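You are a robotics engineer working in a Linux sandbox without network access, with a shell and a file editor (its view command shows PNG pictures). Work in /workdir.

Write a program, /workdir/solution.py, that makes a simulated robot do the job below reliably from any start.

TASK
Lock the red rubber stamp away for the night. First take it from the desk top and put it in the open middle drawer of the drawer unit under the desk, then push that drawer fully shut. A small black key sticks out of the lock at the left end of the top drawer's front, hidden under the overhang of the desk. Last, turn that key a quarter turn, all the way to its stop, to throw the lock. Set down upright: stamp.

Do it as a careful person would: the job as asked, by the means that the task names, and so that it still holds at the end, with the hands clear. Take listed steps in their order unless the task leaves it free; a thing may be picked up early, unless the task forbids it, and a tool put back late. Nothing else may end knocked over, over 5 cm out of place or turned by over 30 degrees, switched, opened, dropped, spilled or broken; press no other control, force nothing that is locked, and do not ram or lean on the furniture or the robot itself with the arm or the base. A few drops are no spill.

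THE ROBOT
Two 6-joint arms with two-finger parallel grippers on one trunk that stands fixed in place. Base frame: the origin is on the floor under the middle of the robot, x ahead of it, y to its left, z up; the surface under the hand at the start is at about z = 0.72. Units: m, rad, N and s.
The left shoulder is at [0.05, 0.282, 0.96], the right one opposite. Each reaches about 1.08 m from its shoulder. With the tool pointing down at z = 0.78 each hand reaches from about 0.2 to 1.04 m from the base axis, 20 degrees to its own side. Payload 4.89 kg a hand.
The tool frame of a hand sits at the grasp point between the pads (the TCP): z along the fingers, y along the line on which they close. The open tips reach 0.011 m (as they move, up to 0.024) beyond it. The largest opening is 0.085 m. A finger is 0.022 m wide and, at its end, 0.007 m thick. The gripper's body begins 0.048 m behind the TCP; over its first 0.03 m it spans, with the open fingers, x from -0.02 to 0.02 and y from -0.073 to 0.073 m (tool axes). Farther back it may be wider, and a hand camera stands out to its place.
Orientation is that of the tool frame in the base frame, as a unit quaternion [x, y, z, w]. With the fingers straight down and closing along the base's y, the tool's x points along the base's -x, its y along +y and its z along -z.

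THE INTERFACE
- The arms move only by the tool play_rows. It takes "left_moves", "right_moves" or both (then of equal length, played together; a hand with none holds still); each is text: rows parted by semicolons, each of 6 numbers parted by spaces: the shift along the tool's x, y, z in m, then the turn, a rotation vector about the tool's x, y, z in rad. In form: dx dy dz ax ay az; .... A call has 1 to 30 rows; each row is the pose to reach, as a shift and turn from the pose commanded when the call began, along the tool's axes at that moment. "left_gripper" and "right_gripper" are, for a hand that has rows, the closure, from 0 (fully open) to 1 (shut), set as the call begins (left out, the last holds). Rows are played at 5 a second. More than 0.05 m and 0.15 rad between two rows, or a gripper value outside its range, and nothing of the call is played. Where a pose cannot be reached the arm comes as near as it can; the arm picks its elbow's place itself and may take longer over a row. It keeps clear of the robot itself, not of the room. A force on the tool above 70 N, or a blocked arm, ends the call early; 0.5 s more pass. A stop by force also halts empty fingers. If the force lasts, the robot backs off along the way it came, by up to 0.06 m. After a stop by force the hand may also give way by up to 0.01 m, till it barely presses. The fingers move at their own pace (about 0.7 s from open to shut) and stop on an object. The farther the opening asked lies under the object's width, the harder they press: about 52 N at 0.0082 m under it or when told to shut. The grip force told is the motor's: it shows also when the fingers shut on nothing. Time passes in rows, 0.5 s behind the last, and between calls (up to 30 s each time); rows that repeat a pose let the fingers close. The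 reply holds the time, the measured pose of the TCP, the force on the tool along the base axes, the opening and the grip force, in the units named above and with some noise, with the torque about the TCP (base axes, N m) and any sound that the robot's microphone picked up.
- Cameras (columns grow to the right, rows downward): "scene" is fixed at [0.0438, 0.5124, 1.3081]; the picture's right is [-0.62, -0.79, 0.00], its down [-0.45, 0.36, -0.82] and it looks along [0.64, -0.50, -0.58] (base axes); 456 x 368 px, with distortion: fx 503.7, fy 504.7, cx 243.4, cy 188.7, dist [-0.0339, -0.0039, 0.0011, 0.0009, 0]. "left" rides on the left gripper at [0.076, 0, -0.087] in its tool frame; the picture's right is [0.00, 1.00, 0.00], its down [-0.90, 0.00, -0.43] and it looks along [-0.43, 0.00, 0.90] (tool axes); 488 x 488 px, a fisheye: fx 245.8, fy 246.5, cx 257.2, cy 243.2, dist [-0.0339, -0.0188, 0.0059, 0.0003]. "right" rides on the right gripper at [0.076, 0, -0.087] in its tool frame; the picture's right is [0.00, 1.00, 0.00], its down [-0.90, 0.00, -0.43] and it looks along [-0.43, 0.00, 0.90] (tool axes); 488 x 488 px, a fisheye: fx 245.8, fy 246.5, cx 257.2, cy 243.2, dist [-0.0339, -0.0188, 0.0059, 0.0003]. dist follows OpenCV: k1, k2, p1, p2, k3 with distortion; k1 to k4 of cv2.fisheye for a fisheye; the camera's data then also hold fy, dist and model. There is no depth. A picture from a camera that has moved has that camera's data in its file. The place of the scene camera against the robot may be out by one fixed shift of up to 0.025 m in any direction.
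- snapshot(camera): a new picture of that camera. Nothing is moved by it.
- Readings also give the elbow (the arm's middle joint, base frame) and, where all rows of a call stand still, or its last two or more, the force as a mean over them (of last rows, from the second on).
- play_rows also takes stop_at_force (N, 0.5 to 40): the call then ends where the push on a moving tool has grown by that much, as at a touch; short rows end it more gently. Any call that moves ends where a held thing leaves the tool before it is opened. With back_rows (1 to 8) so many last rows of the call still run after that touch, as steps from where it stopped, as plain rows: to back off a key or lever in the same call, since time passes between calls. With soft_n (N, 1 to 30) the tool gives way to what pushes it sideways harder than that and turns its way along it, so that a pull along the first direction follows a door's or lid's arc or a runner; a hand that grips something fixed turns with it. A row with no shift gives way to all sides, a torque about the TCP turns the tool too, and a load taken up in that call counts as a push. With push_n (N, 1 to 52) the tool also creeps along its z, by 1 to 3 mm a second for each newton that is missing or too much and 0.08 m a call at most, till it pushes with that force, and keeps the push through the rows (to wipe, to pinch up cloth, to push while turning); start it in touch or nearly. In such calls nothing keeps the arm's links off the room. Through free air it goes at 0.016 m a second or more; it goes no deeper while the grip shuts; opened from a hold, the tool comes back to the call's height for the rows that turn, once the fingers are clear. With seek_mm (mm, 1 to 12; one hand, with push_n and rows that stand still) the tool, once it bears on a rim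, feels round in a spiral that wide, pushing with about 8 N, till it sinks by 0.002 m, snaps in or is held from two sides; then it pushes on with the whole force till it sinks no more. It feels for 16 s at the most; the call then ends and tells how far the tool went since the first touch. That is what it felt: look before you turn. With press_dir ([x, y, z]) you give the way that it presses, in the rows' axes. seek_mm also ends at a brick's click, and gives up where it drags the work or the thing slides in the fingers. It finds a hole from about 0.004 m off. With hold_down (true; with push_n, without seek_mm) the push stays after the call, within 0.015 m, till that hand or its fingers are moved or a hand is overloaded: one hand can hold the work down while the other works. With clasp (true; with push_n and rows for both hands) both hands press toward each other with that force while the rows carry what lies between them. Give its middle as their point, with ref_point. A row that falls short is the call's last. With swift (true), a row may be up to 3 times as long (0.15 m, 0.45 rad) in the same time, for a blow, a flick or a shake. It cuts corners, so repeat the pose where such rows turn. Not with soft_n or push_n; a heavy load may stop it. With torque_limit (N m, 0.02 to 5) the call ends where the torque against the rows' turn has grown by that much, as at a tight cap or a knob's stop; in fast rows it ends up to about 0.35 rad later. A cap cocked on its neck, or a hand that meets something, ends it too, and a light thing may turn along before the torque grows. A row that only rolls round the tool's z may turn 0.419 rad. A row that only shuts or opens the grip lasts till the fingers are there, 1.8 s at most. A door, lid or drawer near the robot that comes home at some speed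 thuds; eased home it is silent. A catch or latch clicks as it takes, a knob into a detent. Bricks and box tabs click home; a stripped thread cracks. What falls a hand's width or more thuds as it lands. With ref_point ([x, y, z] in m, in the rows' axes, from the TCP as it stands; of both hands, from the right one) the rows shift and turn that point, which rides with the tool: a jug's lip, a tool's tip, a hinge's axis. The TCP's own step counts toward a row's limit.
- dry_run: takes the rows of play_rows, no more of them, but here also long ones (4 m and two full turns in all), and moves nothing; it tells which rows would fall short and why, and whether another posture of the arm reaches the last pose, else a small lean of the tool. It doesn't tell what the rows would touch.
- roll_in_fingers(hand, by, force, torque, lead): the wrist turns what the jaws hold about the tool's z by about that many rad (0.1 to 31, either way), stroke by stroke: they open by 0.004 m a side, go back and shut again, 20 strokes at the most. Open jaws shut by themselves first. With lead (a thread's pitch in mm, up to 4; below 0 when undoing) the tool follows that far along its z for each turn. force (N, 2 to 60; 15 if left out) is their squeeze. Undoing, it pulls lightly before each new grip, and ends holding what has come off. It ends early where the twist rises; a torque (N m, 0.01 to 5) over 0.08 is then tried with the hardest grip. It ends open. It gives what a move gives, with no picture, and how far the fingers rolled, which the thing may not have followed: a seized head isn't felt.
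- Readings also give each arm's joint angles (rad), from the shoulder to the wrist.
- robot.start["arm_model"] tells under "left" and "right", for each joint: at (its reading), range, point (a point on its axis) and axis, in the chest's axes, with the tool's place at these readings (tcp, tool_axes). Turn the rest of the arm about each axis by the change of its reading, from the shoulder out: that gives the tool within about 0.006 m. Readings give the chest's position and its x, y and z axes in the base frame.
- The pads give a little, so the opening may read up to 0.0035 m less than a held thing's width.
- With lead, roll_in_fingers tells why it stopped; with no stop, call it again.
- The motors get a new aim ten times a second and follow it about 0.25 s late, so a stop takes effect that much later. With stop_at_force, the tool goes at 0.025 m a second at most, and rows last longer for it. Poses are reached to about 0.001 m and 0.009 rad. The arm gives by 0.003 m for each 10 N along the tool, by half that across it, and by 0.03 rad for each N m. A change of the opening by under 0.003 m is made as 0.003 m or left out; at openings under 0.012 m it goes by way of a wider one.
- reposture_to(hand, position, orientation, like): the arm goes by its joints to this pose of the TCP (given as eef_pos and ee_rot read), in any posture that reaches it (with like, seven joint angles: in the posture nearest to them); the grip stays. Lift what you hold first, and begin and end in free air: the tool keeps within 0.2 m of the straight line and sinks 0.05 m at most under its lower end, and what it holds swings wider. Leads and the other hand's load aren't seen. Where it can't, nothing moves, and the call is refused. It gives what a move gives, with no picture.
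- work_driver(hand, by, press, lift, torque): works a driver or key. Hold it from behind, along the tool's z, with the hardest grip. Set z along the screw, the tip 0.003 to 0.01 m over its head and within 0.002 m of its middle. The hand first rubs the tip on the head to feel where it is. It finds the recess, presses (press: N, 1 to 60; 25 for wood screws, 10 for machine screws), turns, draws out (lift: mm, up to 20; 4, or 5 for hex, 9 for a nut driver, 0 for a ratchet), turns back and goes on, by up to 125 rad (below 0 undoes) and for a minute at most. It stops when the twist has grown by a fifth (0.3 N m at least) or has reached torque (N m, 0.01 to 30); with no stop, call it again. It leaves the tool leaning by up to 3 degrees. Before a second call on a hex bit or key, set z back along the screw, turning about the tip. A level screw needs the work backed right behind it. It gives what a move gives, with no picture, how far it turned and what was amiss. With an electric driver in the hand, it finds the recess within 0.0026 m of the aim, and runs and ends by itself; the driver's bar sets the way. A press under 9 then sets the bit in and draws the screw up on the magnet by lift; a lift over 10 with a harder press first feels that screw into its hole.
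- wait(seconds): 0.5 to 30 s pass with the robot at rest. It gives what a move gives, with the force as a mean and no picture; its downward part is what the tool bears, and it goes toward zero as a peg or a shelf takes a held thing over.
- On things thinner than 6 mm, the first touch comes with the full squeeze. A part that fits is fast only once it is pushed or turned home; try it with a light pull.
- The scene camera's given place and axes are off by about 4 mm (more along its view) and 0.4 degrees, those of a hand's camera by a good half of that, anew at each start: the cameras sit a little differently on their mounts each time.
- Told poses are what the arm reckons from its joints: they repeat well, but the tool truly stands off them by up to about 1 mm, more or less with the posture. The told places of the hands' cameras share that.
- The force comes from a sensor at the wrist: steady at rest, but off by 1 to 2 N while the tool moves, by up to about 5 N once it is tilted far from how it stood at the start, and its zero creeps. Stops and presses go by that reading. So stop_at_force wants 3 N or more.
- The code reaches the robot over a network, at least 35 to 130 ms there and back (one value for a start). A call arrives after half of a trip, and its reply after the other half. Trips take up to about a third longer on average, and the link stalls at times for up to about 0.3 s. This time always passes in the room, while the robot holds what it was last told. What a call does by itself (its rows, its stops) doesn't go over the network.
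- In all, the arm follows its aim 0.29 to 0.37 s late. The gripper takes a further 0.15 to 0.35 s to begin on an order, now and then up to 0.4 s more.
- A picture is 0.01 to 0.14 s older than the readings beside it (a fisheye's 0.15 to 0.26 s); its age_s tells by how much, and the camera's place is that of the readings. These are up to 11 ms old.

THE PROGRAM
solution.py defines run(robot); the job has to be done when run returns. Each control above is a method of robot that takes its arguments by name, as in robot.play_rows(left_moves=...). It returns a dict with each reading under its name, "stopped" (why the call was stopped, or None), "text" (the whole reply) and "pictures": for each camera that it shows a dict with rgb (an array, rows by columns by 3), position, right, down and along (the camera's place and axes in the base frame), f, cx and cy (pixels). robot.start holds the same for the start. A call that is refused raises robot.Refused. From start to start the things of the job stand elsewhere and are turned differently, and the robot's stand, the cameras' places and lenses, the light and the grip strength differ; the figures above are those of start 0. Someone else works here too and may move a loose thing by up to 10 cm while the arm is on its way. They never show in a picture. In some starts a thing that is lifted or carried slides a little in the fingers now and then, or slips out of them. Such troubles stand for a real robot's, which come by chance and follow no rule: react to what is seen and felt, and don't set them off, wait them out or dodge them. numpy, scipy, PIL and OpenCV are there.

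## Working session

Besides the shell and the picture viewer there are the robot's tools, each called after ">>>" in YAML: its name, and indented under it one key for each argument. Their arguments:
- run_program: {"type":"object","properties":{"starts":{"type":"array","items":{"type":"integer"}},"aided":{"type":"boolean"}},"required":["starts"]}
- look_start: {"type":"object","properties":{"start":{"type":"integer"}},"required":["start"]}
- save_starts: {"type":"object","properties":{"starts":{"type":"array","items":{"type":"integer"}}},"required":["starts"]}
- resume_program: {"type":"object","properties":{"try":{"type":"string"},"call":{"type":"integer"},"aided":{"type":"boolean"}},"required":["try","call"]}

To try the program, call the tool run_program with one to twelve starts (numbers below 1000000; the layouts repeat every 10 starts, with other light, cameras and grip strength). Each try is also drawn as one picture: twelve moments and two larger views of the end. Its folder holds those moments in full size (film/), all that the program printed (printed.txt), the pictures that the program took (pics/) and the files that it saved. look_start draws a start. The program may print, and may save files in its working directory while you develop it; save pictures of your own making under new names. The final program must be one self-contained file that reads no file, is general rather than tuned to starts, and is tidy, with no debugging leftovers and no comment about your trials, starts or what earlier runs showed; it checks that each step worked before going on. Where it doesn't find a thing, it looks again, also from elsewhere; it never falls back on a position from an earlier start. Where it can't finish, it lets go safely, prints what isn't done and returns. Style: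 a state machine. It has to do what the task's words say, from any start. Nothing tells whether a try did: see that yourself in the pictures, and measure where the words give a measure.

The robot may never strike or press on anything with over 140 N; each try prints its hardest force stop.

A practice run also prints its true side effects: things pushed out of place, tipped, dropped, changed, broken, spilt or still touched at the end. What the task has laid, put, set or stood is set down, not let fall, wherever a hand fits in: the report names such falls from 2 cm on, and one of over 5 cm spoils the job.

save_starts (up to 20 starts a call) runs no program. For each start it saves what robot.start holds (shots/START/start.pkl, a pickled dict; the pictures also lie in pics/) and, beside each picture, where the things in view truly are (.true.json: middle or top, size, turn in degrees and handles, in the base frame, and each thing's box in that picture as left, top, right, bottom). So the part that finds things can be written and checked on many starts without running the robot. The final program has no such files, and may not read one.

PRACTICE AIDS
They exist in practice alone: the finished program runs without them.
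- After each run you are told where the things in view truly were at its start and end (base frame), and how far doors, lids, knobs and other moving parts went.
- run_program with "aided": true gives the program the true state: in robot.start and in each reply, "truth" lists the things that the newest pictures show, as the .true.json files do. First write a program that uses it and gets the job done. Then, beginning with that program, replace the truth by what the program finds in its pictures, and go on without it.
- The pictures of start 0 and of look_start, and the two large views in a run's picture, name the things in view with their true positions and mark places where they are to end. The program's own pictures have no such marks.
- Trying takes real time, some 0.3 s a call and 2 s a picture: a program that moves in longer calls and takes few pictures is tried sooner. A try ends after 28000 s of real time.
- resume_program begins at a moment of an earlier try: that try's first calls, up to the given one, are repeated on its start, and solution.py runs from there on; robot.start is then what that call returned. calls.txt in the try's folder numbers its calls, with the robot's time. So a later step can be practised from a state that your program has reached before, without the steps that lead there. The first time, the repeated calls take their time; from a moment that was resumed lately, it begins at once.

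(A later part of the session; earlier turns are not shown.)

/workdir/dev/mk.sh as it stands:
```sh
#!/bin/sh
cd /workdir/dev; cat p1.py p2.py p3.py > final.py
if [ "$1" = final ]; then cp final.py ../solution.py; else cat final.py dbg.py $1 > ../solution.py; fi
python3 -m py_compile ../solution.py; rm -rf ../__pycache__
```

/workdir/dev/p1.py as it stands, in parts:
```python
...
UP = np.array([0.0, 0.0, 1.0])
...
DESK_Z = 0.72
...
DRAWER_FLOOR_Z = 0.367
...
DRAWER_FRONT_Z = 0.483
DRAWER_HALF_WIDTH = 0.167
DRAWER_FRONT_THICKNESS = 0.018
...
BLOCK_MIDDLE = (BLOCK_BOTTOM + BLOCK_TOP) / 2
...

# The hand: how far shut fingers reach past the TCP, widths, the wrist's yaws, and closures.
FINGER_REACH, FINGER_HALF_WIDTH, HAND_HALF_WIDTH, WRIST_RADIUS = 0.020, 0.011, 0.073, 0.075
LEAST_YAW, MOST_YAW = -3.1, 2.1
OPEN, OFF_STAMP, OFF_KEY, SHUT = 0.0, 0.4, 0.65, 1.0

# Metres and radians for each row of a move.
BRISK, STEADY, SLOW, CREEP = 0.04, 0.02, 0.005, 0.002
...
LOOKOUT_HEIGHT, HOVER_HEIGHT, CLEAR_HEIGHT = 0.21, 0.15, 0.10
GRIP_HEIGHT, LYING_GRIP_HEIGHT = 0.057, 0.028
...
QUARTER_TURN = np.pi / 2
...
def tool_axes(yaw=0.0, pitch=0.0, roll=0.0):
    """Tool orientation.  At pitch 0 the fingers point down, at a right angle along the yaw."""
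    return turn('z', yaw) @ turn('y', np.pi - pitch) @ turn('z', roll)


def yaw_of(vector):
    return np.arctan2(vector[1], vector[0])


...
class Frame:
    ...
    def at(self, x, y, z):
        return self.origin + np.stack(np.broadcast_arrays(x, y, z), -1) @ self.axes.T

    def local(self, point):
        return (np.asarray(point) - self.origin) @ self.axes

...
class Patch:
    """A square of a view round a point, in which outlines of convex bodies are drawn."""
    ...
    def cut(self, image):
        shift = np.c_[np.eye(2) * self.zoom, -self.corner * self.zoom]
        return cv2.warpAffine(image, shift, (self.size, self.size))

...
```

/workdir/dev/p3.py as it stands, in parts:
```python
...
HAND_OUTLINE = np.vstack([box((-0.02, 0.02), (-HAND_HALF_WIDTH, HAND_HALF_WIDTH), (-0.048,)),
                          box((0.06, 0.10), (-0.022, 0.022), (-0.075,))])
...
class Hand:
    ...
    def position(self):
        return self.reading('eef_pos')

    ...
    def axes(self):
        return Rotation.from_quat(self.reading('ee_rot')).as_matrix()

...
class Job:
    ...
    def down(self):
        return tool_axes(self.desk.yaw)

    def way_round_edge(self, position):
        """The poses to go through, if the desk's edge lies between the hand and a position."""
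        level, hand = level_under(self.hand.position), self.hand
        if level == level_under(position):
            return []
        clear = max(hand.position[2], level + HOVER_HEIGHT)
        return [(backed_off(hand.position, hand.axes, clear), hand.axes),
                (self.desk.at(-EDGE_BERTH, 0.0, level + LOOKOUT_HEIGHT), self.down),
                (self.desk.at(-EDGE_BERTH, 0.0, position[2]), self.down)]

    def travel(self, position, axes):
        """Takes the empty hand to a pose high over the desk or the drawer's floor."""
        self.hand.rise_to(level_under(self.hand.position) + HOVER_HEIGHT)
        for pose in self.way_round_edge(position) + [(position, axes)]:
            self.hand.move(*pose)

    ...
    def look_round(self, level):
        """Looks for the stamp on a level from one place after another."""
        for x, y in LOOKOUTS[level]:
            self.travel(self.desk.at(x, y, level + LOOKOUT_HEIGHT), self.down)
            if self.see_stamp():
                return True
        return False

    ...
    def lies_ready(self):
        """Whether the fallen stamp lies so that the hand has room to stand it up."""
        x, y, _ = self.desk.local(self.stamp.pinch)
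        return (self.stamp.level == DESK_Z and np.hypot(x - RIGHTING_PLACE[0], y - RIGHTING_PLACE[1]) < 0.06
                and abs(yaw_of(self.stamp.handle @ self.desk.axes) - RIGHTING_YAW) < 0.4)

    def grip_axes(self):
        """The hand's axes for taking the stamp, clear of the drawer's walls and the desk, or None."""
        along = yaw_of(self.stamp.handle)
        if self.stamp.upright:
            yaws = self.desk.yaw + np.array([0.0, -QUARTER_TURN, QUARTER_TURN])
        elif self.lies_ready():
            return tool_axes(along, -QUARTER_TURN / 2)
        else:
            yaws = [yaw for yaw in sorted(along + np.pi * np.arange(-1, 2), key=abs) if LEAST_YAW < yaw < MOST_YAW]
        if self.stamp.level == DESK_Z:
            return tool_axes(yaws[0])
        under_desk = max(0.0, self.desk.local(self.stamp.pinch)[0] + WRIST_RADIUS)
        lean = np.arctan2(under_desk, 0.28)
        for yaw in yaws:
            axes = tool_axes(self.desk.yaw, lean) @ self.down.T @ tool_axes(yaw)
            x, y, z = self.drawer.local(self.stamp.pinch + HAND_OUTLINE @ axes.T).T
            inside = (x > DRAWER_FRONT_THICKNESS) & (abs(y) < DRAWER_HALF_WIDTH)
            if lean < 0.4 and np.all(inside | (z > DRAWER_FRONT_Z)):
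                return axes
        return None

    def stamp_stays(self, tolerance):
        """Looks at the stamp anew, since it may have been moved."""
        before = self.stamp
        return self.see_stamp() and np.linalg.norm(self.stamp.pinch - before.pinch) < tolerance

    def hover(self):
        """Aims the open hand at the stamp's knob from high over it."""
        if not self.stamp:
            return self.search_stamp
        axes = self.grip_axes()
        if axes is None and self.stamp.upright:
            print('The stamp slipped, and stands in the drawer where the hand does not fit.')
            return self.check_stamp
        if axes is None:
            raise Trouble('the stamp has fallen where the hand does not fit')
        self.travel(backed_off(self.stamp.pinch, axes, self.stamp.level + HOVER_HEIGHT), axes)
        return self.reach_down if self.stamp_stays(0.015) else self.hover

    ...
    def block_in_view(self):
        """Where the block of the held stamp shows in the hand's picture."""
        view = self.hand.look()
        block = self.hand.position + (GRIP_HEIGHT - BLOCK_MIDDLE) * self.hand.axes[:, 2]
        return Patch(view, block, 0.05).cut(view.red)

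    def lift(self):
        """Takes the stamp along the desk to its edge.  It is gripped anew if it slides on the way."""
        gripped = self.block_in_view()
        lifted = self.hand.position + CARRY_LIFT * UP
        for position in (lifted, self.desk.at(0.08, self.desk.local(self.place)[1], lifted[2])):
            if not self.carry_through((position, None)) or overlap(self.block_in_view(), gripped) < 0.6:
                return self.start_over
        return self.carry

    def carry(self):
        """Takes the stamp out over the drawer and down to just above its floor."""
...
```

```bash
cd /workdir/dev && python3 - <<'E'
def rep(s,a,b):
    assert s.count(a)==1,(s.count(a),a)
    return s.replace(a,b)
p=open('p1.py').read()
p=rep(p,'''LEAST_YAW, MOST_YAW = -3.1, 2.1
''','''LEAST_YAW, MOST_YAW = -3.1, 2.1
''')
p=rep(p,'''# Metres and radians for each row''','''# The arm swings about this upright axis, and reaches so far from it with the fingers straight down.
ARM_AXIS, STRAIGHT_REACH = (0.06, 0.42), 0.88

# Metres and radians for each row''')
open('p1.py','w').write(p)
q=open('p3.py').read()
q=rep(q,'''    def way_round_edge(self''','''    def leaning(self, position, yaw):
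        """The hand's axes at a yaw: fingers down, but leaning where the place is far off or under the desk."""
        far = np.linalg.norm(position[:2] - ARM_AXIS) - STRAIGHT_REACH
        under = self.desk.local(position)[0] + WRIST_RADIUS if position[2] < DESK_Z else 0.0
        lean = max(0.0, np.arctan2(far, 0.18), np.arctan2(under, 0.28))
        return tool_axes(self.desk.yaw, lean) @ self.down.T @ tool_axes(yaw)

    def way_round_edge(self''')
q=rep(q,'''            self.travel(self.desk.at(x, y, level + LOOKOUT_HEIGHT), self.down)
''','''            position = self.desk.at(x, y, level + LOOKOUT_HEIGHT)
            self.travel(position, self.leaning(position, self.desk.yaw))
''')
i=q.index('    def grip_axes'); j=q.index('    def stamp_stays')
q=q[:i]+'''    def fits(self, position, axes):
        """Whether the hand keeps clear of the drawer's walls and leans no more than it can grip at."""
        x, y, z = self.drawer.local(position + HAND_OUTLINE @ axes.T).T
        inside = (x > DRAWER_FRONT_THICKNESS) & (abs(y) < DRAWER_HALF_WIDTH)
        return np.all(inside | (z > DRAWER_FRONT_Z)) and axes[2, 2] < -np.cos(MOST_LEAN)

    def grip_axes(self):
        """The hand's axes for taking the stamp by its knob, or None if there is no room."""
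        along = yaw_of(self.stamp.handle)
        if self.stamp.upright:
            yaws = self.desk.yaw + np.array([0.0, -QUARTER_TURN, QUARTER_TURN])
        elif self.lies_ready():
            return tool_axes(along, -QUARTER_TURN / 2)
        else:
            squarely = sorted(along + np.pi * np.arange(-1, 2), key=abs)
            yaws = [yaw + skew for skew in (0.0, 0.4, -0.4) for yaw in squarely]
        choices = (self.leaning(self.stamp.pinch, yaw) for yaw in yaws if LEAST_YAW < yaw < MOST_YAW)
        return next((axes for axes in choices if self.fits(self.stamp.pinch, axes)), None)

'''+q[j:]
q=rep(q,'''        if axes is None and self.stamp.upright:
''','''        if axes is None and self.stamp.upright and self.stamp.level == DRAWER_FLOOR_Z:
''')
q=rep(q,"'the stamp has fallen where the hand does not fit'","'the stamp is where the hand does not fit'")
q=rep(q,'''        block = self.hand.position + (GRIP_HEIGHT - BLOCK_MIDDLE) * self.hand.axes[:, 2]
        return Patch(view, block, 0.05).cut(view.red)
''','''        return Patch(view, self.hand.position - (GRIP_HEIGHT - BLOCK_MIDDLE) * UP, 0.05).cut(view.red)
''')
q=rep(q,'''        """Takes the stamp along the desk to its edge.  It is gripped anew if it slides on the way."""''',
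'''        """Takes the stamp along the desk to its edge.  It is gripped anew if it slides or the hand leans."""''')
q=rep(q,'''        return self.carry

''','''        return self.carry if self.hand.axes[2, 2] < -np.cos(0.04) else self.start_over

''')
open('p3.py','w').write(q)
p=open('p1.py').read()
p=rep(p,"the wrist's yaws, and closures","yaws and lean of the wrist, and closures")
p=rep(p,'LEAST_YAW, MOST_YAW = -3.1, 2.1','LEAST_YAW, MOST_YAW, MOST_LEAN = -3.1, 2.1, 0.45')
open('p1.py','w').write(p)
E
./mk.sh; sed -n '/INJECT/,$p' ../runs/012_start6/log.txt | sed -e 's/T \[[^]]*\]//' | cut -c1-170
```

```text
## INJECT topple2
  26.9 l [0.655  0.0497 0.8203] [  0.2   0.  -37.6] F [-0.9  0.5 -0.6]  w 0.0276 48.0   [([0.655, 0.05, 0.796], -125.0, 0), 0.34, 0.0]
  29.4 l [0.6546 0.0499 0.7807] [-16.1 -46.9 -35.4] F [ 1.8  0.8 -0.9]  w 0.0276 47.9   [([0.67, 0.062, 0.765], -117.0, 49), 0.34, 0.0]
  31.3 l [0.6546 0.0499 0.7807] [-16.1 -46.9 -35.4] F [ 1.8  0.7 -0.3]  w 0.0508 0.0   [([0.681, 0.06, 0.753], -161.0, 0), 0.34, 0.0]
  33.6 l [ 0.5745 -0.0121  0.8696] [-16.1 -46.9 -35.4] F [ 2.1  0.8 -0.9]  w 0.0508 0.0   [([0.681, 0.06, 0.753], -161.0, 0), 0.34, 0.0]
  36.3 l [ 0.5746 -0.0123  0.8696] [ 0.1  0.  -0. ] F [ 0.   0.1 -0.3]  w 0.0508 0.0   [([0.681, 0.06, 0.753], -161.0, 0), 0.34, 0.0]
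## start_over
  37.8 l [ 0.5745 -0.0124  0.8696] [ 0.  -0.1  0. ] F [0.1 0.5 0.1]  w 0.0508 0.0   [([0.681, 0.06, 0.753], -161.0, 0), 0.34, 0.0]
    find_stamp None
## hover
## search_stamp
  39.8 l [0.6777 0.1002 0.9301] [ 0.1  0.  -0. ] F [ 0.   0.4 -0.8]  w 0.0508 0.1   [([0.681, 0.06, 0.753], -161.0, 0), 0.34, 0.0]
    find_stamp (array([0.6804, 0.0581, 0.72  ]), 'up', 19, 0.9)
## hover
  41.4 l [0.6802 0.0584 0.8698] [-0.2  0.1  0. ] F [-0.2  0.4 -0.3]  w 0.0508 0.1   [([0.681, 0.06, 0.753], -161.0, 0), 0.34, 0.0]
    find_stamp (array([0.6802, 0.0587, 0.72  ]), 'up', 19, 0.93)
## reach_down
  44.6 l [0.6803 0.0583 0.8197] [-0.2  0.1  0. ] F [0.2 0.1 0.5]  w 0.0508 0.2   [([0.681, 0.06, 0.753], -161.0, 0), 0.34, 0.0]
    find_stamp (array([0.6805, 0.0584, 0.72  ]), 'up', 19, 0.93)
  47.7 l [0.6802 0.0582 0.7775] [-0.2  0.1  0. ] F [0.4 0.3 0. ]  w 0.0508 0.1   [([0.681, 0.06, 0.753], -161.0, 0), 0.34, 0.0]
    find_stamp (array([0.68  , 0.0586, 0.72  ]), 'up', 20, 0.91)
## take_hold
  50.1 l [0.6803 0.0582 0.7775] [-0.2  0.1  0. ] F [-0.2  0.4 -0.1]  w 0.0276 47.6   [([0.681, 0.058, 0.754], -160.0, 0), 0.34, 0.0]
## lift
  51.5 l [0.6804 0.0584 0.7972] [-0.2  0.1  0. ] F [ 0.   0.3 -1.1]  w 0.0276 47.8   [([0.682, 0.058, 0.774], -160.0, 0), 0.34, 0.0]
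    overlap 0.9678765
  53.7 l [ 0.6178 -0.0297  0.7971] [-0.2  0.1  0. ] F [-0.3  0.3 -0.6]  w 0.0276 47.6   [([0.619, -0.03, 0.774], -160.0, 0), 0.34, 0.0]
    overlap 0.95718807
## carry
  56.5 l [ 0.4523 -0.0317  0.7973] [-0.2  0.1  0. ] F [-0.2  0.5 -0.6]  w 0.0276 47.9   [([0.453, -0.032, 0.774], -160.0, 0), 0.34, 0.0]
  60.8 l [ 0.4529 -0.0305  0.4639] [-0.2  0.1  0. ] F [-0.3  0.2 -0.2]  w 0.0276 47.7   [([0.454, -0.031, 0.44], -160.0, 0), 0.34, 0.0]
## set_down
  65.9 l [ 0.4531 -0.0311  0.4243] [-0.2  0.1  0. ] F [-0.5 -0.3  0.2]  w 0.0276 48.0  ): the force on the tool changed by as much as  [([0.455, -0.031, 0.401], -160.0, 0
  67.8 l [ 0.4531 -0.0311  0.4243] [-0.2  0.1  0. ] F [-0.4  0.  -0.4]  w 0.0508 0.1   [([0.454, -0.031, 0.401], -160.0, 0), 0.34, 0.0]
## check_stamp
  69.7 l [ 0.4529 -0.0304  0.5167] [-0.2  0.1  0. ] F [-0.2  0.  -0.3]  w 0.0508 0.0   [([0.454, -0.031, 0.401], -160.0, 0), 0.34, 0.0]
    find_stamp (array([ 0.4534, -0.0324,  0.367 ]), 'up', 21, 0.91)
## <lambda>
## The stamp is locked away.
```

>>> run_program:
  starts: [100,101,102,103,104,105,106,107,108,109,110,111]
  aided: false

```text
start 100: the program ran to its end; ended at 129 s after 58 calls; force stops 0; side effects: none; picture: runs/013_start100/film.png
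truly, at the start (base frame, m): paid stamp middle [0.796, 0.066, 0.753], turned -45.0 degrees; inside of the pedestal middle drawer top [0.678, -0.1, 0.367], turned -90.0 degrees; pedestal middle drawer middle [0.658, -0.1, 0.397], slid to 0.34 (shut 0.0, open 0.36); pedestal key middle [0.788, 0.063, 0.517], turned to 0.0 degrees (shut 0.0, open 90.0); inkjet printer power key middle [0.993, -0.262, 0.949], slid to -0.0 (shut 0.0, open 0.002)
truly, at the end (base frame, m): pedestal middle drawer middle [0.998, -0.1, 0.397], slid to -0.0 (shut 0.0, open 0.36); pedestal key middle [0.788, 0.063, 0.517], turned to 90.0 degrees (shut 0.0, open 90.0); pedestal top drawer middle [1.008, -0.1, 0.504], slid to 0.0 (shut 0.0, open 0.36); desk fan vanes middle [0.236, -0.704, 0.825], turned to 0.0 degrees (shut 0.0, open 180.0)
truly, parts that move: pedestal middle drawer slides from 0 (shut) to 360 (open) mm: 340 at the start, -0 to 340 on the way, -0 at the end; pedestal key turns from 0 (shut) to 90 (open) degrees: 0 at the start, 0 to 90 on the way, 90 at the end; inkjet printer power key slides from 0 (shut) to 2 (open) mm: -0 at the start, -0 to -0 on the way, -0 at the end; desk telephone speaker key slides from 0 (shut) to 2 (open) mm: -0 at the start, -0 to -0 on the way, -0 at the end; printer paper cassette slides from 0 (shut) to 300 (open) mm: 0 at the start, 0 to 0 on the way, 0 at the end; pedestal top drawer slides from 0 (shut) to 360 (open) mm: 0 at the start, 0 to 0 on the way, 0 at the end; piglet bin lid turns from 0 (shut) to 62 (open) degrees: -0 at the start, -0 to -0 on the way, -0 at the end; pedestal bottom drawer slides from 0 (shut) to 360 (open) mm: 0 at the start, 0 to 0 on the way, 0 at the end
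The stamp is locked away.

start 101: the program ran to its end; ended at 135 s after 57 calls; force stops 0; side effects: none; picture: runs/013_start101/film.png
truly, at the start (base frame, m): paid stamp middle [0.876, 0.275, 0.753], turned -73.0 degrees; inside of the pedestal middle drawer top [0.678, -0.1, 0.367], turned -90.0 degrees; pedestal middle drawer middle [0.658, -0.1, 0.397], slid to 0.34 (shut 0.0, open 0.36); pedestal key middle [0.788, 0.063, 0.517], turned to 0.0 degrees (shut 0.0, open 90.0)
truly, at the end (base frame, m): pedestal middle drawer middle [0.998, -0.1, 0.397], slid to -0.0 (shut 0.0, open 0.36); pedestal key middle [0.788, 0.063, 0.517], turned to 90.0 degrees (shut 0.0, open 90.0); pedestal top drawer middle [1.008, -0.1, 0.504], slid to -0.0 (shut 0.0, open 0.36); desk fan vanes middle [0.236, -0.704, 0.825], turned to 0.0 degrees (shut 0.0, open 180.0)
truly, parts that move: pedestal middle drawer slides from 0 (shut) to 360 (open) mm: 340 at the start, -0 to 340 on the way, -0 at the end; pedestal key turns from 0 (shut) to 90 (open) degrees: 0 at the start, 0 to 90 on the way, 90 at the end; inkjet printer power key slides from 0 (shut) to 2 (open) mm: -0 at the start, -0 to -0 on the way, -0 at the end; desk telephone zero key slides from 0 (shut) to 2 (open) mm: -0 at the start, -0 to -0 on the way, -0 at the end; desk telephone star key slides from 0 (shut) to 2 (open) mm: -0 at the start, -0 to -0 on the way, -0 at the end; desk telephone seven key slides from 0 (shut) to 2 (open) mm: -0 at the start, -0 to -0 on the way, -0 at the end; desk telephone six key slides from 0 (shut) to 2 (open) mm: -0 at the start, -0 to -0 on the way, -0 at the end; desk telephone eight key slides from 0 (shut) to 2 (open) mm: -0 at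 the start, -0 to -0 on the way, -0 at the end
The stamp is locked away.

start 102: the program ran to its end; ended at 130 s after 57 calls; force stops 0; side effects: none; picture: runs/013_start102/film.png
truly, at the start (base frame, m): paid stamp middle [0.723, 0.263, 0.753], turned -68.0 degrees; inside of the pedestal middle drawer top [0.678, -0.15, 0.367], turned -90.0 degrees; pedestal middle drawer middle [0.658, -0.15, 0.397], slid to 0.34 (shut 0.0, open 0.36); pedestal key middle [0.788, 0.013, 0.517], turned to 0.0 degrees (shut 0.0, open 90.0)
truly, at the end (base frame, m): pedestal middle drawer middle [0.998, -0.15, 0.397], slid to -0.0 (shut 0.0, open 0.36); pedestal key middle [0.788, 0.013, 0.517], turned to 90.0 degrees (shut 0.0, open 90.0); pedestal top drawer middle [1.008, -0.15, 0.504], slid to 0.0 (shut 0.0, open 0.36)
truly, parts that move: pedestal middle drawer slides from 0 (shut) to 360 (open) mm: 340 at the start, -0 to 340 on the way, -0 at the end; pedestal key turns from 0 (shut) to 90 (open) degrees: 0 at the start, 0 to 90 on the way, 90 at the end; inkjet printer power key slides from 0 (shut) to 2 (open) mm: -0 at the start, -0 to -0 on the way, -0 at the end; desk telephone hash key slides from 0 (shut) to 2 (open) mm: -0 at the start, -0 to -0 on the way, -0 at the end; desk telephone zero key slides from 0 (shut) to 2 (open) mm: -0 at the start, -0 to -0 on the way, -0 at the end; desk telephone star key slides from 0 (shut) to 2 (open) mm: -0 at the start, -0 to -0 on the way, -0 at the end; desk telephone eight key slides from 0 (shut) to 2 (open) mm: -0 at the start, -0 to -0 on the way, -0 at the end; desk telephone seven key slides from 0 (shut) to 2 (open) mm: -0 at the start, -0 to -0 on the way, -0 at the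 end
The stamp is locked away.

start 103: the program ran to its end; ended at 134 s after 57 calls; force stops 0; side effects: none; picture: runs/013_start103/film.png
truly, at the start (base frame, m): paid stamp middle [0.781, 0.066, 0.753], turned 152.0 degrees; inside of the pedestal middle drawer top [0.628, -0.1, 0.367], turned -90.0 degrees; pedestal middle drawer middle [0.608, -0.1, 0.397], slid to 0.34 (shut 0.0, open 0.36); pedestal key middle [0.738, 0.063, 0.517], turned to 0.0 degrees (shut 0.0, open 90.0); inkjet printer power key middle [0.943, -0.262, 0.949], slid to -0.0 (shut 0.0, open 0.002); printer head cleaning key middle [0.939, -0.392, 0.936], slid to -0.0 (shut 0.0, open 0.002); inkjet printer copy key middle [0.948, -0.392, 0.966], slid to -0.0 (shut 0.0, open 0.002); printer paper cassette middle [1.016, -0.232, 0.786], slid to 0.0 (shut 0.0, open 0.3)
truly, at the end (base frame, m): pedestal middle drawer middle [0.948, -0.1, 0.397], slid to -0.0 (shut 0.0, open 0.36); pedestal key middle [0.738, 0.063, 0.517], turned to 90.0 degrees (shut 0.0, open 90.0); pedestal top drawer middle [0.958, -0.1, 0.504], slid to 0.0 (shut 0.0, open 0.36); printer head cleaning key middle [0.939, -0.392, 0.936], slid to -0.0 (shut 0.0, open 0.002); inkjet printer copy key middle [0.948, -0.392, 0.966], slid to -0.0 (shut 0.0, open 0.002)
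truly, parts that move: pedestal middle drawer slides from 0 (shut) to 360 (open) mm: 340 at the start, -0 to 340 on the way, -0 at the end; pedestal key turns from 0 (shut) to 90 (open) degrees: 0 at the start, 0 to 90 on the way, 90 at the end; inkjet printer power key slides from 0 (shut) to 2 (open) mm: -0 at the start, -0 to -0 on the way, -0 at the end; printer head cleaning key slides from 0 (shut) to 2 (open) mm: -0 at the start, -0 to -0 on the way, -0 at the end; inkjet printer copy key slides from 0 (shut) to 2 (open) mm: -0 at the start, -0 to -0 on the way, -0 at the end; printer paper cassette slides from 0 (shut) to 300 (open) mm: 0 at the start, 0 to 0 on the way, 0 at the end; desk telephone speaker key slides from 0 (shut) to 2 (open) mm: -0 at the start, -0 to -0 on the way, -0 at the end; pedestal top drawer slides from 0 (shut) to 360 (open) mm: 0 at the start, 0 to 0 on the way, 0 at the end
The stamp is locked away.

start 104: the program ran to its end; ended at 130 s after 57 calls; force stops 0; side effects: none; picture: runs/013_start104/film.png
truly, at the start (base frame, m): paid stamp middle [0.756, 0.123, 0.753], turned 79.0 degrees; inside of the pedestal middle drawer top [0.678, -0.1, 0.367], turned -90.0 degrees; pedestal middle drawer middle [0.658, -0.1, 0.397], slid to 0.34 (shut 0.0, open 0.36); pedestal key middle [0.788, 0.063, 0.517], turned to 0.0 degrees (shut 0.0, open 90.0); inkjet printer power key middle [0.993, -0.262, 0.949], slid to -0.0 (shut 0.0, open 0.002); printer head cleaning key middle [0.989, -0.392, 0.936], slid to -0.0 (shut 0.0, open 0.002); inkjet printer copy key middle [0.998, -0.392, 0.966], slid to -0.0 (shut 0.0, open 0.002)
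truly, at the end (base frame, m): pedestal middle drawer middle [0.998, -0.1, 0.397], slid to -0.0 (shut 0.0, open 0.36); pedestal key middle [0.788, 0.063, 0.517], turned to 90.0 degrees (shut 0.0, open 90.0); pedestal top drawer middle [1.008, -0.1, 0.504], slid to 0.0 (shut 0.0, open 0.36); desk fan vanes middle [0.236, -0.704, 0.825], turned to 0.0 degrees (shut 0.0, open 180.0)
truly, parts that move: pedestal middle drawer slides from 0 (shut) to 360 (open) mm: 340 at the start, -0 to 340 on the way, -0 at the end; pedestal key turns from 0 (shut) to 90 (open) degrees: 0 at the start, 0 to 90 on the way, 90 at the end; inkjet printer power key slides from 0 (shut) to 2 (open) mm: -0 at the start, -0 to -0 on the way, -0 at the end; printer head cleaning key slides from 0 (shut) to 2 (open) mm: -0 at the start, -0 to -0 on the way, -0 at the end; inkjet printer copy key slides from 0 (shut) to 2 (open) mm: -0 at the start, -0 to -0 on the way, -0 at the end; desk telephone speaker key slides from 0 (shut) to 2 (open) mm: -0 at the start, -0 to -0 on the way, -0 at the end; desk telephone hash key slides from 0 (shut) to 2 (open) mm: -0 at the start, -0 to -0 on the way, -0 at the end; desk telephone nine key slides from 0 (shut) to 2 (open) mm: -0 at the start, -0 to -0 on the way, -0 at the end
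The stamp is locked away.

start 105: the program ran to its end; ended at 130 s after 57 calls; force stops 0; side effects: none; picture: runs/013_start105/film.png
truly, at the start (base frame, m): paid stamp middle [0.638, 0.173, 0.753], turned 57.0 degrees; inside of the pedestal middle drawer top [0.628, -0.15, 0.367], turned -90.0 degrees; pedestal middle drawer middle [0.608, -0.15, 0.397], slid to 0.34 (shut 0.0, open 0.36); pedestal key middle [0.738, 0.013, 0.517], turned to 0.0 degrees (shut 0.0, open 90.0); printer head cleaning key middle [0.939, -0.442, 0.936], slid to -0.0 (shut 0.0, open 0.002); inkjet printer power key middle [0.943, -0.312, 0.949], slid to -0.0 (shut 0.0, open 0.002); inkjet printer copy key middle [0.948, -0.442, 0.966], slid to -0.0 (shut 0.0, open 0.002); card game box middle [0.982, 0.182, 0.733], turned -81.0 degrees; memo sheet middle [0.975, 0.174, 0.72], its own corners [[0.912, 0.243, 0.72], [0.928, 0.094, 0.72], [1.038, 0.105, 0.721], [1.022, 0.254, 0.72]], 100% lying open; black tank cap middle [0.999, 0.032, 0.853], turned -90.0 degrees; black ink tank middle [0.999, 0.032, 0.809], turned -90.0 degrees; desk telephone speaker key middle [1.002, 0.359, 0.757], slid to -0.0 (shut 0.0, open 0.002); frilled cloth trim middle [0.976, 0.387, 0.732]; desk telephone hash key middle [0.998, 0.386, 0.755], slid to -0.0 (shut 0.0, open 0.002); yellow tank cap middle [1.043, 0.032, 0.853], turned -90.0 degrees; printer paper cassette middle [1.016, -0.282, 0.786], slid to 0.0 (shut 0.0, open 0.3)
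truly, at the end (base frame, m): pedestal middle drawer middle [0.948, -0.15, 0.397], slid to -0.0 (shut 0.0, open 0.36); pedestal key middle [0.738, 0.013, 0.517], turned to 90.0 degrees (shut 0.0, open 90.0); pedestal top drawer middle [0.958, -0.15, 0.504], slid to 0.0 (shut 0.0, open 0.36); printer head cleaning key middle [0.939, -0.442, 0.936], slid to -0.0 (shut 0.0, open 0.002); inkjet printer copy key middle [0.948, -0.442, 0.966], slid to -0.0 (shut 0.0, open 0.002)
truly, parts that move: pedestal middle drawer slides from 0 (shut) to 360 (open) mm: 340 at the start, -0 to 340 on the way, -0 at the end; pedestal key turns from 0 (shut) to 90 (open) degrees: 0 at the start, 0 to 90 on the way, 90 at the end; printer head cleaning key slides from 0 (shut) to 2 (open) mm: -0 at the start, -0 to -0 on the way, -0 at the end; inkjet printer power key slides from 0 (shut) to 2 (open) mm: -0 at the start, -0 to -0 on the way, -0 at the end; inkjet printer copy key slides from 0 (shut) to 2 (open) mm: -0 at the start, -0 to -0 on the way, -0 at the end; desk telephone speaker key slides from 0 (shut) to 2 (open) mm: -0 at the start, -0 to -0 on the way, -0 at the end; desk telephone hash key slides from 0 (shut) to 2 (open) mm: -0 at the start, -0 to -0 on the way, -0 at the end; printer paper cassette slides from 0 (shut) to 300 (open) mm: 0 at the start, 0 to 0 on the way, 0 at the end
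The stamp is locked away.

start 106: the program ran to its end; ended at 133 s after 57 calls; force stops 0; side effects: none; picture: runs/013_start106/film.png
truly, at the start (base frame, m): paid stamp middle [0.629, -0.01, 0.753], turned -163.0 degrees; inside of the pedestal middle drawer top [0.578, -0.1, 0.367], turned -90.0 degrees; pedestal middle drawer middle [0.558, -0.1, 0.397], slid to 0.34 (shut 0.0, open 0.36); pedestal key middle [0.688, 0.063, 0.517], turned to 0.0 degrees (shut 0.0, open 90.0); inkjet printer power key middle [0.893, -0.262, 0.949], slid to -0.0 (shut 0.0, open 0.002); inkjet printer copy key middle [0.898, -0.392, 0.966], slid to -0.0 (shut 0.0, open 0.002); card game box middle [0.932, 0.232, 0.733], turned -81.0 degrees; desk telephone speaker key middle [0.952, 0.409, 0.757], slid to -0.0 (shut 0.0, open 0.002); memo sheet middle [0.925, 0.224, 0.72], its own corners [[0.863, 0.293, 0.72], [0.878, 0.143, 0.72], [0.988, 0.155, 0.721], [0.972, 0.304, 0.72]], 100% lying open; black tank cap middle [0.949, 0.082, 0.853], turned -90.0 degrees; desk telephone hash key middle [0.948, 0.436, 0.755], slid to -0.0 (shut 0.0, open 0.002); frilled cloth trim middle [0.926, 0.437, 0.732]; desk telephone zero key middle [0.948, 0.456, 0.755], slid to -0.0 (shut 0.0, open 0.002); desk telephone nine key middle [0.965, 0.436, 0.762], slid to -0.0 (shut 0.0, open 0.002); printer paper cassette middle [0.966, -0.232, 0.786], slid to 0.0 (shut 0.0, open 0.3); desk telephone eight key middle [0.965, 0.456, 0.762], slid to -0.0 (shut 0.0, open 0.002)
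truly, at the end (base frame, m): pedestal middle drawer middle [0.898, -0.1, 0.397], slid to -0.0 (shut 0.0, open 0.36); pedestal key middle [0.688, 0.063, 0.517], turned to 90.0 degrees (shut 0.0, open 90.0); pedestal top drawer middle [0.908, -0.1, 0.504], slid to 0.0001 (shut 0.0, open 0.36); inkjet printer power key middle [0.893, -0.262, 0.949], slid to -0.0 (shut 0.0, open 0.002)
truly, parts that move: pedestal middle drawer slides from 0 (shut) to 360 (open) mm: 340 at the start, -0 to 340 on the way, -0 at the end; pedestal key turns from 0 (shut) to 90 (open) degrees: 0 at the start, 0 to 90 on the way, 90 at the end; inkjet printer power key slides from 0 (shut) to 2 (open) mm: -0 at the start, -0 to -0 on the way, -0 at the end; inkjet printer copy key slides from 0 (shut) to 2 (open) mm: -0 at the start, -0 to -0 on the way, -0 at the end; desk telephone speaker key slides from 0 (shut) to 2 (open) mm: -0 at the start, -0 to -0 on the way, -0 at the end; desk telephone hash key slides from 0 (shut) to 2 (open) mm: -0 at the start, -0 to -0 on the way, -0 at the end; desk telephone zero key slides from 0 (shut) to 2 (open) mm: -0 at the start, -0 to -0 on the way, -0 at the end; desk telephone nine key slides from 0 (shut) to 2 (open) mm: -0 at the start, -0 to -0 on the way, -0 at the end
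The stamp is locked away.

start 107: the program ran to its end; ended at 157 s after 79 calls; force stops 0; side effects: none; picture: runs/013_start107/film.png
truly, at the start (base frame, m): paid stamp middle [0.754, -0.02, 0.753], turned -16.0 degrees; inside of the pedestal middle drawer top [0.678, -0.15, 0.367], turned -90.0 degrees; pedestal middle drawer middle [0.658, -0.15, 0.397], slid to 0.34 (shut 0.0, open 0.36); pedestal key middle [0.788, 0.013, 0.517], turned to 0.0 degrees (shut 0.0, open 90.0); printer head cleaning key middle [0.989, -0.442, 0.936], slid to -0.0 (shut 0.0, open 0.002); inkjet printer power key middle [0.993, -0.312, 0.949], slid to -0.0 (shut 0.0, open 0.002); card game box middle [1.032, 0.182, 0.733], turned -81.0 degrees; memo sheet middle [1.025, 0.174, 0.72], its own corners [[0.962, 0.243, 0.72], [0.978, 0.094, 0.72], [1.088, 0.105, 0.721], [1.072, 0.254, 0.72]], 100% lying open; frilled cloth trim middle [1.026, 0.387, 0.732]; desk telephone speaker key middle [1.052, 0.359, 0.757], slid to -0.0 (shut 0.0, open 0.002); desk telephone hash key middle [1.048, 0.386, 0.755], slid to -0.0 (shut 0.0, open 0.002); desk telephone zero key middle [1.048, 0.406, 0.755], slid to -0.0 (shut 0.0, open 0.002); desk telephone nine key middle [1.065, 0.386, 0.762], slid to -0.0 (shut 0.0, open 0.002); desk telephone star key middle [1.048, 0.426, 0.755], slid to -0.0 (shut 0.0, open 0.002); computer mouse middle [0.935, 0.567, 0.739], turned -28.0 degrees; desk telephone eight key middle [1.065, 0.406, 0.762], slid to -0.0 (shut 0.0, open 0.002)
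truly, at the end (base frame, m): pedestal middle drawer middle [0.998, -0.15, 0.397], slid to -0.0 (shut 0.0, open 0.36); pedestal key middle [0.788, 0.013, 0.517], turned to 90.0 degrees (shut 0.0, open 90.0); pedestal top drawer middle [1.008, -0.15, 0.504], slid to 0.0 (shut 0.0, open 0.36)
truly, parts that move: pedestal middle drawer slides from 0 (shut) to 360 (open) mm: 340 at the start, -0 to 340 on the way, -0 at the end; pedestal key turns from 0 (shut) to 90 (open) degrees: 0 at the start, 0 to 90 on the way, 90 at the end; printer head cleaning key slides from 0 (shut) to 2 (open) mm: -0 at the start, -0 to -0 on the way, -0 at the end; inkjet printer power key slides from 0 (shut) to 2 (open) mm: -0 at the start, -0 to -0 on the way, -0 at the end; desk telephone speaker key slides from 0 (shut) to 2 (open) mm: -0 at the start, -0 to -0 on the way, -0 at the end; desk telephone hash key slides from 0 (shut) to 2 (open) mm: -0 at the start, -0 to -0 on the way, -0 at the end; desk telephone zero key slides from 0 (shut) to 2 (open) mm: -0 at the start, -0 to -0 on the way, -0 at the end; desk telephone nine key slides from 0 (shut) to 2 (open) mm: -0 at the start, -0 to -0 on the way, -0 at the end
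The stamp is locked away.

start 108: the program ran to its end; ended at 132 s after 58 calls; force stops 0; side effects: none; picture: runs/013_start108/film.png
truly, at the start (base frame, m): paid stamp middle [0.63, -0.139, 0.753], turned 41.0 degrees; inside of the pedestal middle drawer top [0.578, -0.2, 0.367], turned -90.0 degrees; pedestal middle drawer middle [0.558, -0.2, 0.397], slid to 0.34 (shut 0.0, open 0.36); inkjet printer power key middle [0.893, -0.362, 0.949], slid to -0.0 (shut 0.0, open 0.002); black tank cap middle [0.949, -0.018, 0.853], turned -90.0 degrees; memo sheet middle [0.925, 0.124, 0.72], its own corners [[0.862, 0.193, 0.72], [0.878, 0.044, 0.72], [0.988, 0.055, 0.721], [0.972, 0.204, 0.72]], 100% lying open; card game box middle [0.932, 0.132, 0.733], turned -81.0 degrees; black ink tank middle [0.949, -0.018, 0.809], turned -90.0 degrees
truly, at the end (base frame, m): pedestal middle drawer middle [0.898, -0.2, 0.397], slid to -0.0 (shut 0.0, open 0.36); pedestal key middle [0.688, -0.037, 0.517], turned to 90.0 degrees (shut 0.0, open 90.0); pedestal top drawer middle [0.908, -0.2, 0.504], slid to 0.0001 (shut 0.0, open 0.36)
truly, parts that move: pedestal middle drawer slides from 0 (shut) to 360 (open) mm: 340 at the start, -0 to 340 on the way, -0 at the end; inkjet printer power key slides from 0 (shut) to 2 (open) mm: -0 at the start, -0 to -0 on the way, -0 at the end; desk telephone speaker key slides from 0 (shut) to 2 (open) mm: -0 at the start, -0 to -0 on the way, -0 at the end; printer paper cassette slides from 0 (shut) to 300 (open) mm: 0 at the start, 0 to 0 on the way, 0 at the end; pedestal top drawer slides from 0 (shut) to 360 (open) mm: 0 at the start, 0 to 0.1 on the way, 0.1 at the end; piglet bin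 lid turns from 0 (shut) to 62 (open) degrees: -0 at the start, -0 to -0 on the way, -0 at the end; pedestal bottom drawer slides from 0 (shut) to 360 (open) mm: 0 at the start, 0 to 0 on the way, 0 at the end; pedestal key turns from 0 (shut) to 90 (open) degrees: 0 at the start, 0 to 90 on the way, 90 at the end
The stamp is locked away.

start 109: the program ran to its end; ended at 133 s after 57 calls; force stops 0; side effects: none; picture: runs/013_start109/film.png
truly, at the start (base frame, m): paid stamp middle [0.617, 0.118, 0.753], turned 67.0 degrees; inside of the pedestal middle drawer top [0.628, -0.1, 0.367], turned -90.0 degrees; pedestal middle drawer middle [0.608, -0.1, 0.397], slid to 0.34 (shut 0.0, open 0.36); pedestal key middle [0.738, 0.063, 0.517], turned to 0.0 degrees (shut 0.0, open 90.0); inkjet printer power key middle [0.943, -0.262, 0.949], slid to -0.0 (shut 0.0, open 0.002); printer head cleaning key middle [0.939, -0.392, 0.936], slid to -0.0 (shut 0.0, open 0.002); inkjet printer copy key middle [0.948, -0.392, 0.966], slid to -0.0 (shut 0.0, open 0.002); printer paper cassette middle [1.016, -0.232, 0.786], slid to 0.0 (shut 0.0, open 0.3); card game box middle [0.982, 0.232, 0.733], turned -81.0 degrees; desk telephone speaker key middle [1.002, 0.409, 0.757], slid to -0.0 (shut 0.0, open 0.002); memo sheet middle [0.975, 0.224, 0.72], its own corners [[0.913, 0.293, 0.72], [0.928, 0.143, 0.72], [1.038, 0.155, 0.721], [1.022, 0.304, 0.72]], 100% lying open; frilled cloth trim middle [0.976, 0.437, 0.732]; desk telephone hash key middle [0.998, 0.436, 0.755], slid to -0.0 (shut 0.0, open 0.002); desk telephone zero key middle [0.998, 0.456, 0.755], slid to -0.0 (shut 0.0, open 0.002); desk telephone nine key middle [1.015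, 0.436, 0.762], slid to -0.0 (shut 0.0, open 0.002); black tank cap middle [0.999, 0.082, 0.853], turned -90.0 degrees
truly, at the end (base frame, m): pedestal middle drawer middle [0.948, -0.1, 0.397], slid to -0.0 (shut 0.0, open 0.36); pedestal key middle [0.738, 0.063, 0.517], turned to 90.0 degrees (shut 0.0, open 90.0); pedestal top drawer middle [0.958, -0.1, 0.504], slid to 0.0 (shut 0.0, open 0.36)
truly, parts that move: pedestal middle drawer slides from 0 (shut) to 360 (open) mm: 340 at the start, -0 to 340 on the way, -0 at the end; pedestal key turns from 0 (shut) to 90 (open) degrees: 0 at the start, 0 to 90 on the way, 90 at the end; inkjet printer power key slides from 0 (shut) to 2 (open) mm: -0 at the start, -0 to -0 on the way, -0 at the end; printer head cleaning key slides from 0 (shut) to 2 (open) mm: -0 at the start, -0 to -0 on the way, -0 at the end; inkjet printer copy key slides from 0 (shut) to 2 (open) mm: -0 at the start, -0 to -0 on the way, -0 at the end; printer paper cassette slides from 0 (shut) to 300 (open) mm: 0 at the start, 0 to 0 on the way, 0 at the end; desk telephone speaker key slides from 0 (shut) to 2 (open) mm: -0 at the start, -0 to -0 on the way, -0 at the end; desk telephone hash key slides from 0 (shut) to 2 (open) mm: -0 at the start, -0 to -0 on the way, -0 at the end
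The stamp is locked away.

start 110: the program ran to its end; ended at 130 s after 57 calls; force stops 0; side effects: none; picture: runs/013_start110/film.png
truly, at the start (base frame, m): paid stamp middle [0.796, 0.066, 0.753], turned -45.0 degrees; inside of the pedestal middle drawer top [0.678, -0.1, 0.367], turned -90.0 degrees; pedestal middle drawer middle [0.658, -0.1, 0.397], slid to 0.34 (shut 0.0, open 0.36); printer paper cassette middle [1.066, -0.232, 0.786], slid to 0.0 (shut 0.0, open 0.3); frilled cloth trim middle [1.026, 0.437, 0.732]; card game box middle [1.032, 0.232, 0.733], turned -81.0 degrees; memo sheet middle [1.025, 0.224, 0.72], its own corners [[0.963, 0.293, 0.72], [0.978, 0.143, 0.72], [1.088, 0.155, 0.721], [1.072, 0.304, 0.72]], 100% lying open; desk telephone speaker key middle [1.052, 0.409, 0.757], slid to -0.0 (shut 0.0, open 0.002); desk telephone hash key middle [1.048, 0.436, 0.755], slid to -0.0 (shut 0.0, open 0.002); desk telephone zero key middle [1.048, 0.456, 0.755], slid to -0.0 (shut 0.0, open 0.002); computer mouse middle [0.935, 0.617, 0.739], turned -28.0 degrees; desk telephone star key middle [1.048, 0.476, 0.755], slid to -0.0 (shut 0.0, open 0.002); desk telephone nine key middle [1.065, 0.436, 0.762], slid to -0.0 (shut 0.0, open 0.002); desk telephone eight key middle [1.065, 0.456, 0.762], slid to -0.0 (shut 0.0, open 0.002)
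truly, at the end (base frame, m): pedestal middle drawer middle [0.998, -0.1, 0.397], slid to -0.0 (shut 0.0, open 0.36); pedestal key middle [0.788, 0.063, 0.517], turned to 90.0 degrees (shut 0.0, open 90.0); pedestal top drawer middle [1.008, -0.1, 0.504], slid to 0.0003 (shut 0.0, open 0.36); desk fan vanes middle [0.236, -0.704, 0.825], turned to 0.0 degrees (shut 0.0, open 180.0)
truly, parts that move: pedestal middle drawer slides from 0 (shut) to 360 (open) mm: 340 at the start, -0 to 340 on the way, -0 at the end; printer paper cassette slides from 0 (shut) to 300 (open) mm: 0 at the start, 0 to 0 on the way, 0 at the end; desk telephone speaker key slides from 0 (shut) to 2 (open) mm: -0 at the start, -0 to -0 on the way, -0 at the end; desk telephone hash key slides from 0 (shut) to 2 (open) mm: -0 at the start, -0 to -0 on the way, -0 at the end; desk telephone zero key slides from 0 (shut) to 2 (open) mm: -0 at the start, -0 to -0 on the way, -0 at the end; desk telephone star key slides from 0 (shut) to 2 (open) mm: -0 at the start, -0 to -0 on the way, -0 at the end; desk telephone nine key slides from 0 (shut) to 2 (open) mm: -0 at the start, -0 to -0 on the way, -0 at the end; desk telephone eight key slides from 0 (shut) to 2 (open) mm: -0 at the start, -0 to -0 on the way, -0 at the end
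The stamp is locked away.

start 111: the program ran to its end; ended at 140 s after 59 calls; force stops 0; side effects: none; picture: runs/013_start111/film.png
truly, at the start (base frame, m): paid stamp middle [0.876, 0.275, 0.753], turned -73.0 degrees; inside of the pedestal middle drawer top [0.678, -0.1, 0.367], turned -90.0 degrees; pedestal middle drawer middle [0.658, -0.1, 0.397], slid to 0.34 (shut 0.0, open 0.36); pedestal key middle [0.788, 0.063, 0.517], turned to 0.0 degrees (shut 0.0, open 90.0); inkjet printer power key middle [0.993, -0.262, 0.949], slid to -0.0 (shut 0.0, open 0.002); printer head cleaning key middle [0.989, -0.392, 0.936], slid to -0.0 (shut 0.0, open 0.002); inkjet printer copy key middle [0.998, -0.392, 0.966], slid to -0.0 (shut 0.0, open 0.002); printer paper cassette middle [1.066, -0.232, 0.786], slid to 0.0 (shut 0.0, open 0.3)
truly, at the end (base frame, m): pedestal middle drawer middle [0.998, -0.1, 0.397], slid to -0.0 (shut 0.0, open 0.36); pedestal key middle [0.788, 0.063, 0.517], turned to 90.0 degrees (shut 0.0, open 90.0); pedestal top drawer middle [1.008, -0.1, 0.504], slid to 0.0001 (shut 0.0, open 0.36); desk fan vanes middle [0.236, -0.704, 0.825], turned to 0.0 degrees (shut 0.0, open 180.0)
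truly, parts that move: pedestal middle drawer slides from 0 (shut) to 360 (open) mm: 340 at the start, -0 to 340 on the way, -0 at the end; pedestal key turns from 0 (shut) to 90 (open) degrees: 0 at the start, 0 to 90 on the way, 90 at the end; inkjet printer power key slides from 0 (shut) to 2 (open) mm: -0 at the start, -0 to -0 on the way, -0 at the end; printer head cleaning key slides from 0 (shut) to 2 (open) mm: -0 at the start, -0 to -0 on the way, -0 at the end; inkjet printer copy key slides from 0 (shut) to 2 (open) mm: -0 at the start, -0 to -0 on the way, -0 at the end; printer paper cassette slides from 0 (shut) to 300 (open) mm: 0 at the start, 0 to 0 on the way, 0 at the end; desk telephone speaker key slides from 0 (shut) to 2 (open) mm: -0 at the start, -0 to -0 on the way, -0 at the end; desk telephone hash key slides from 0 (shut) to 2 (open) mm: -0 at the start, -0 to -0 on the way, -0 at the end
The stamp is locked away.
```

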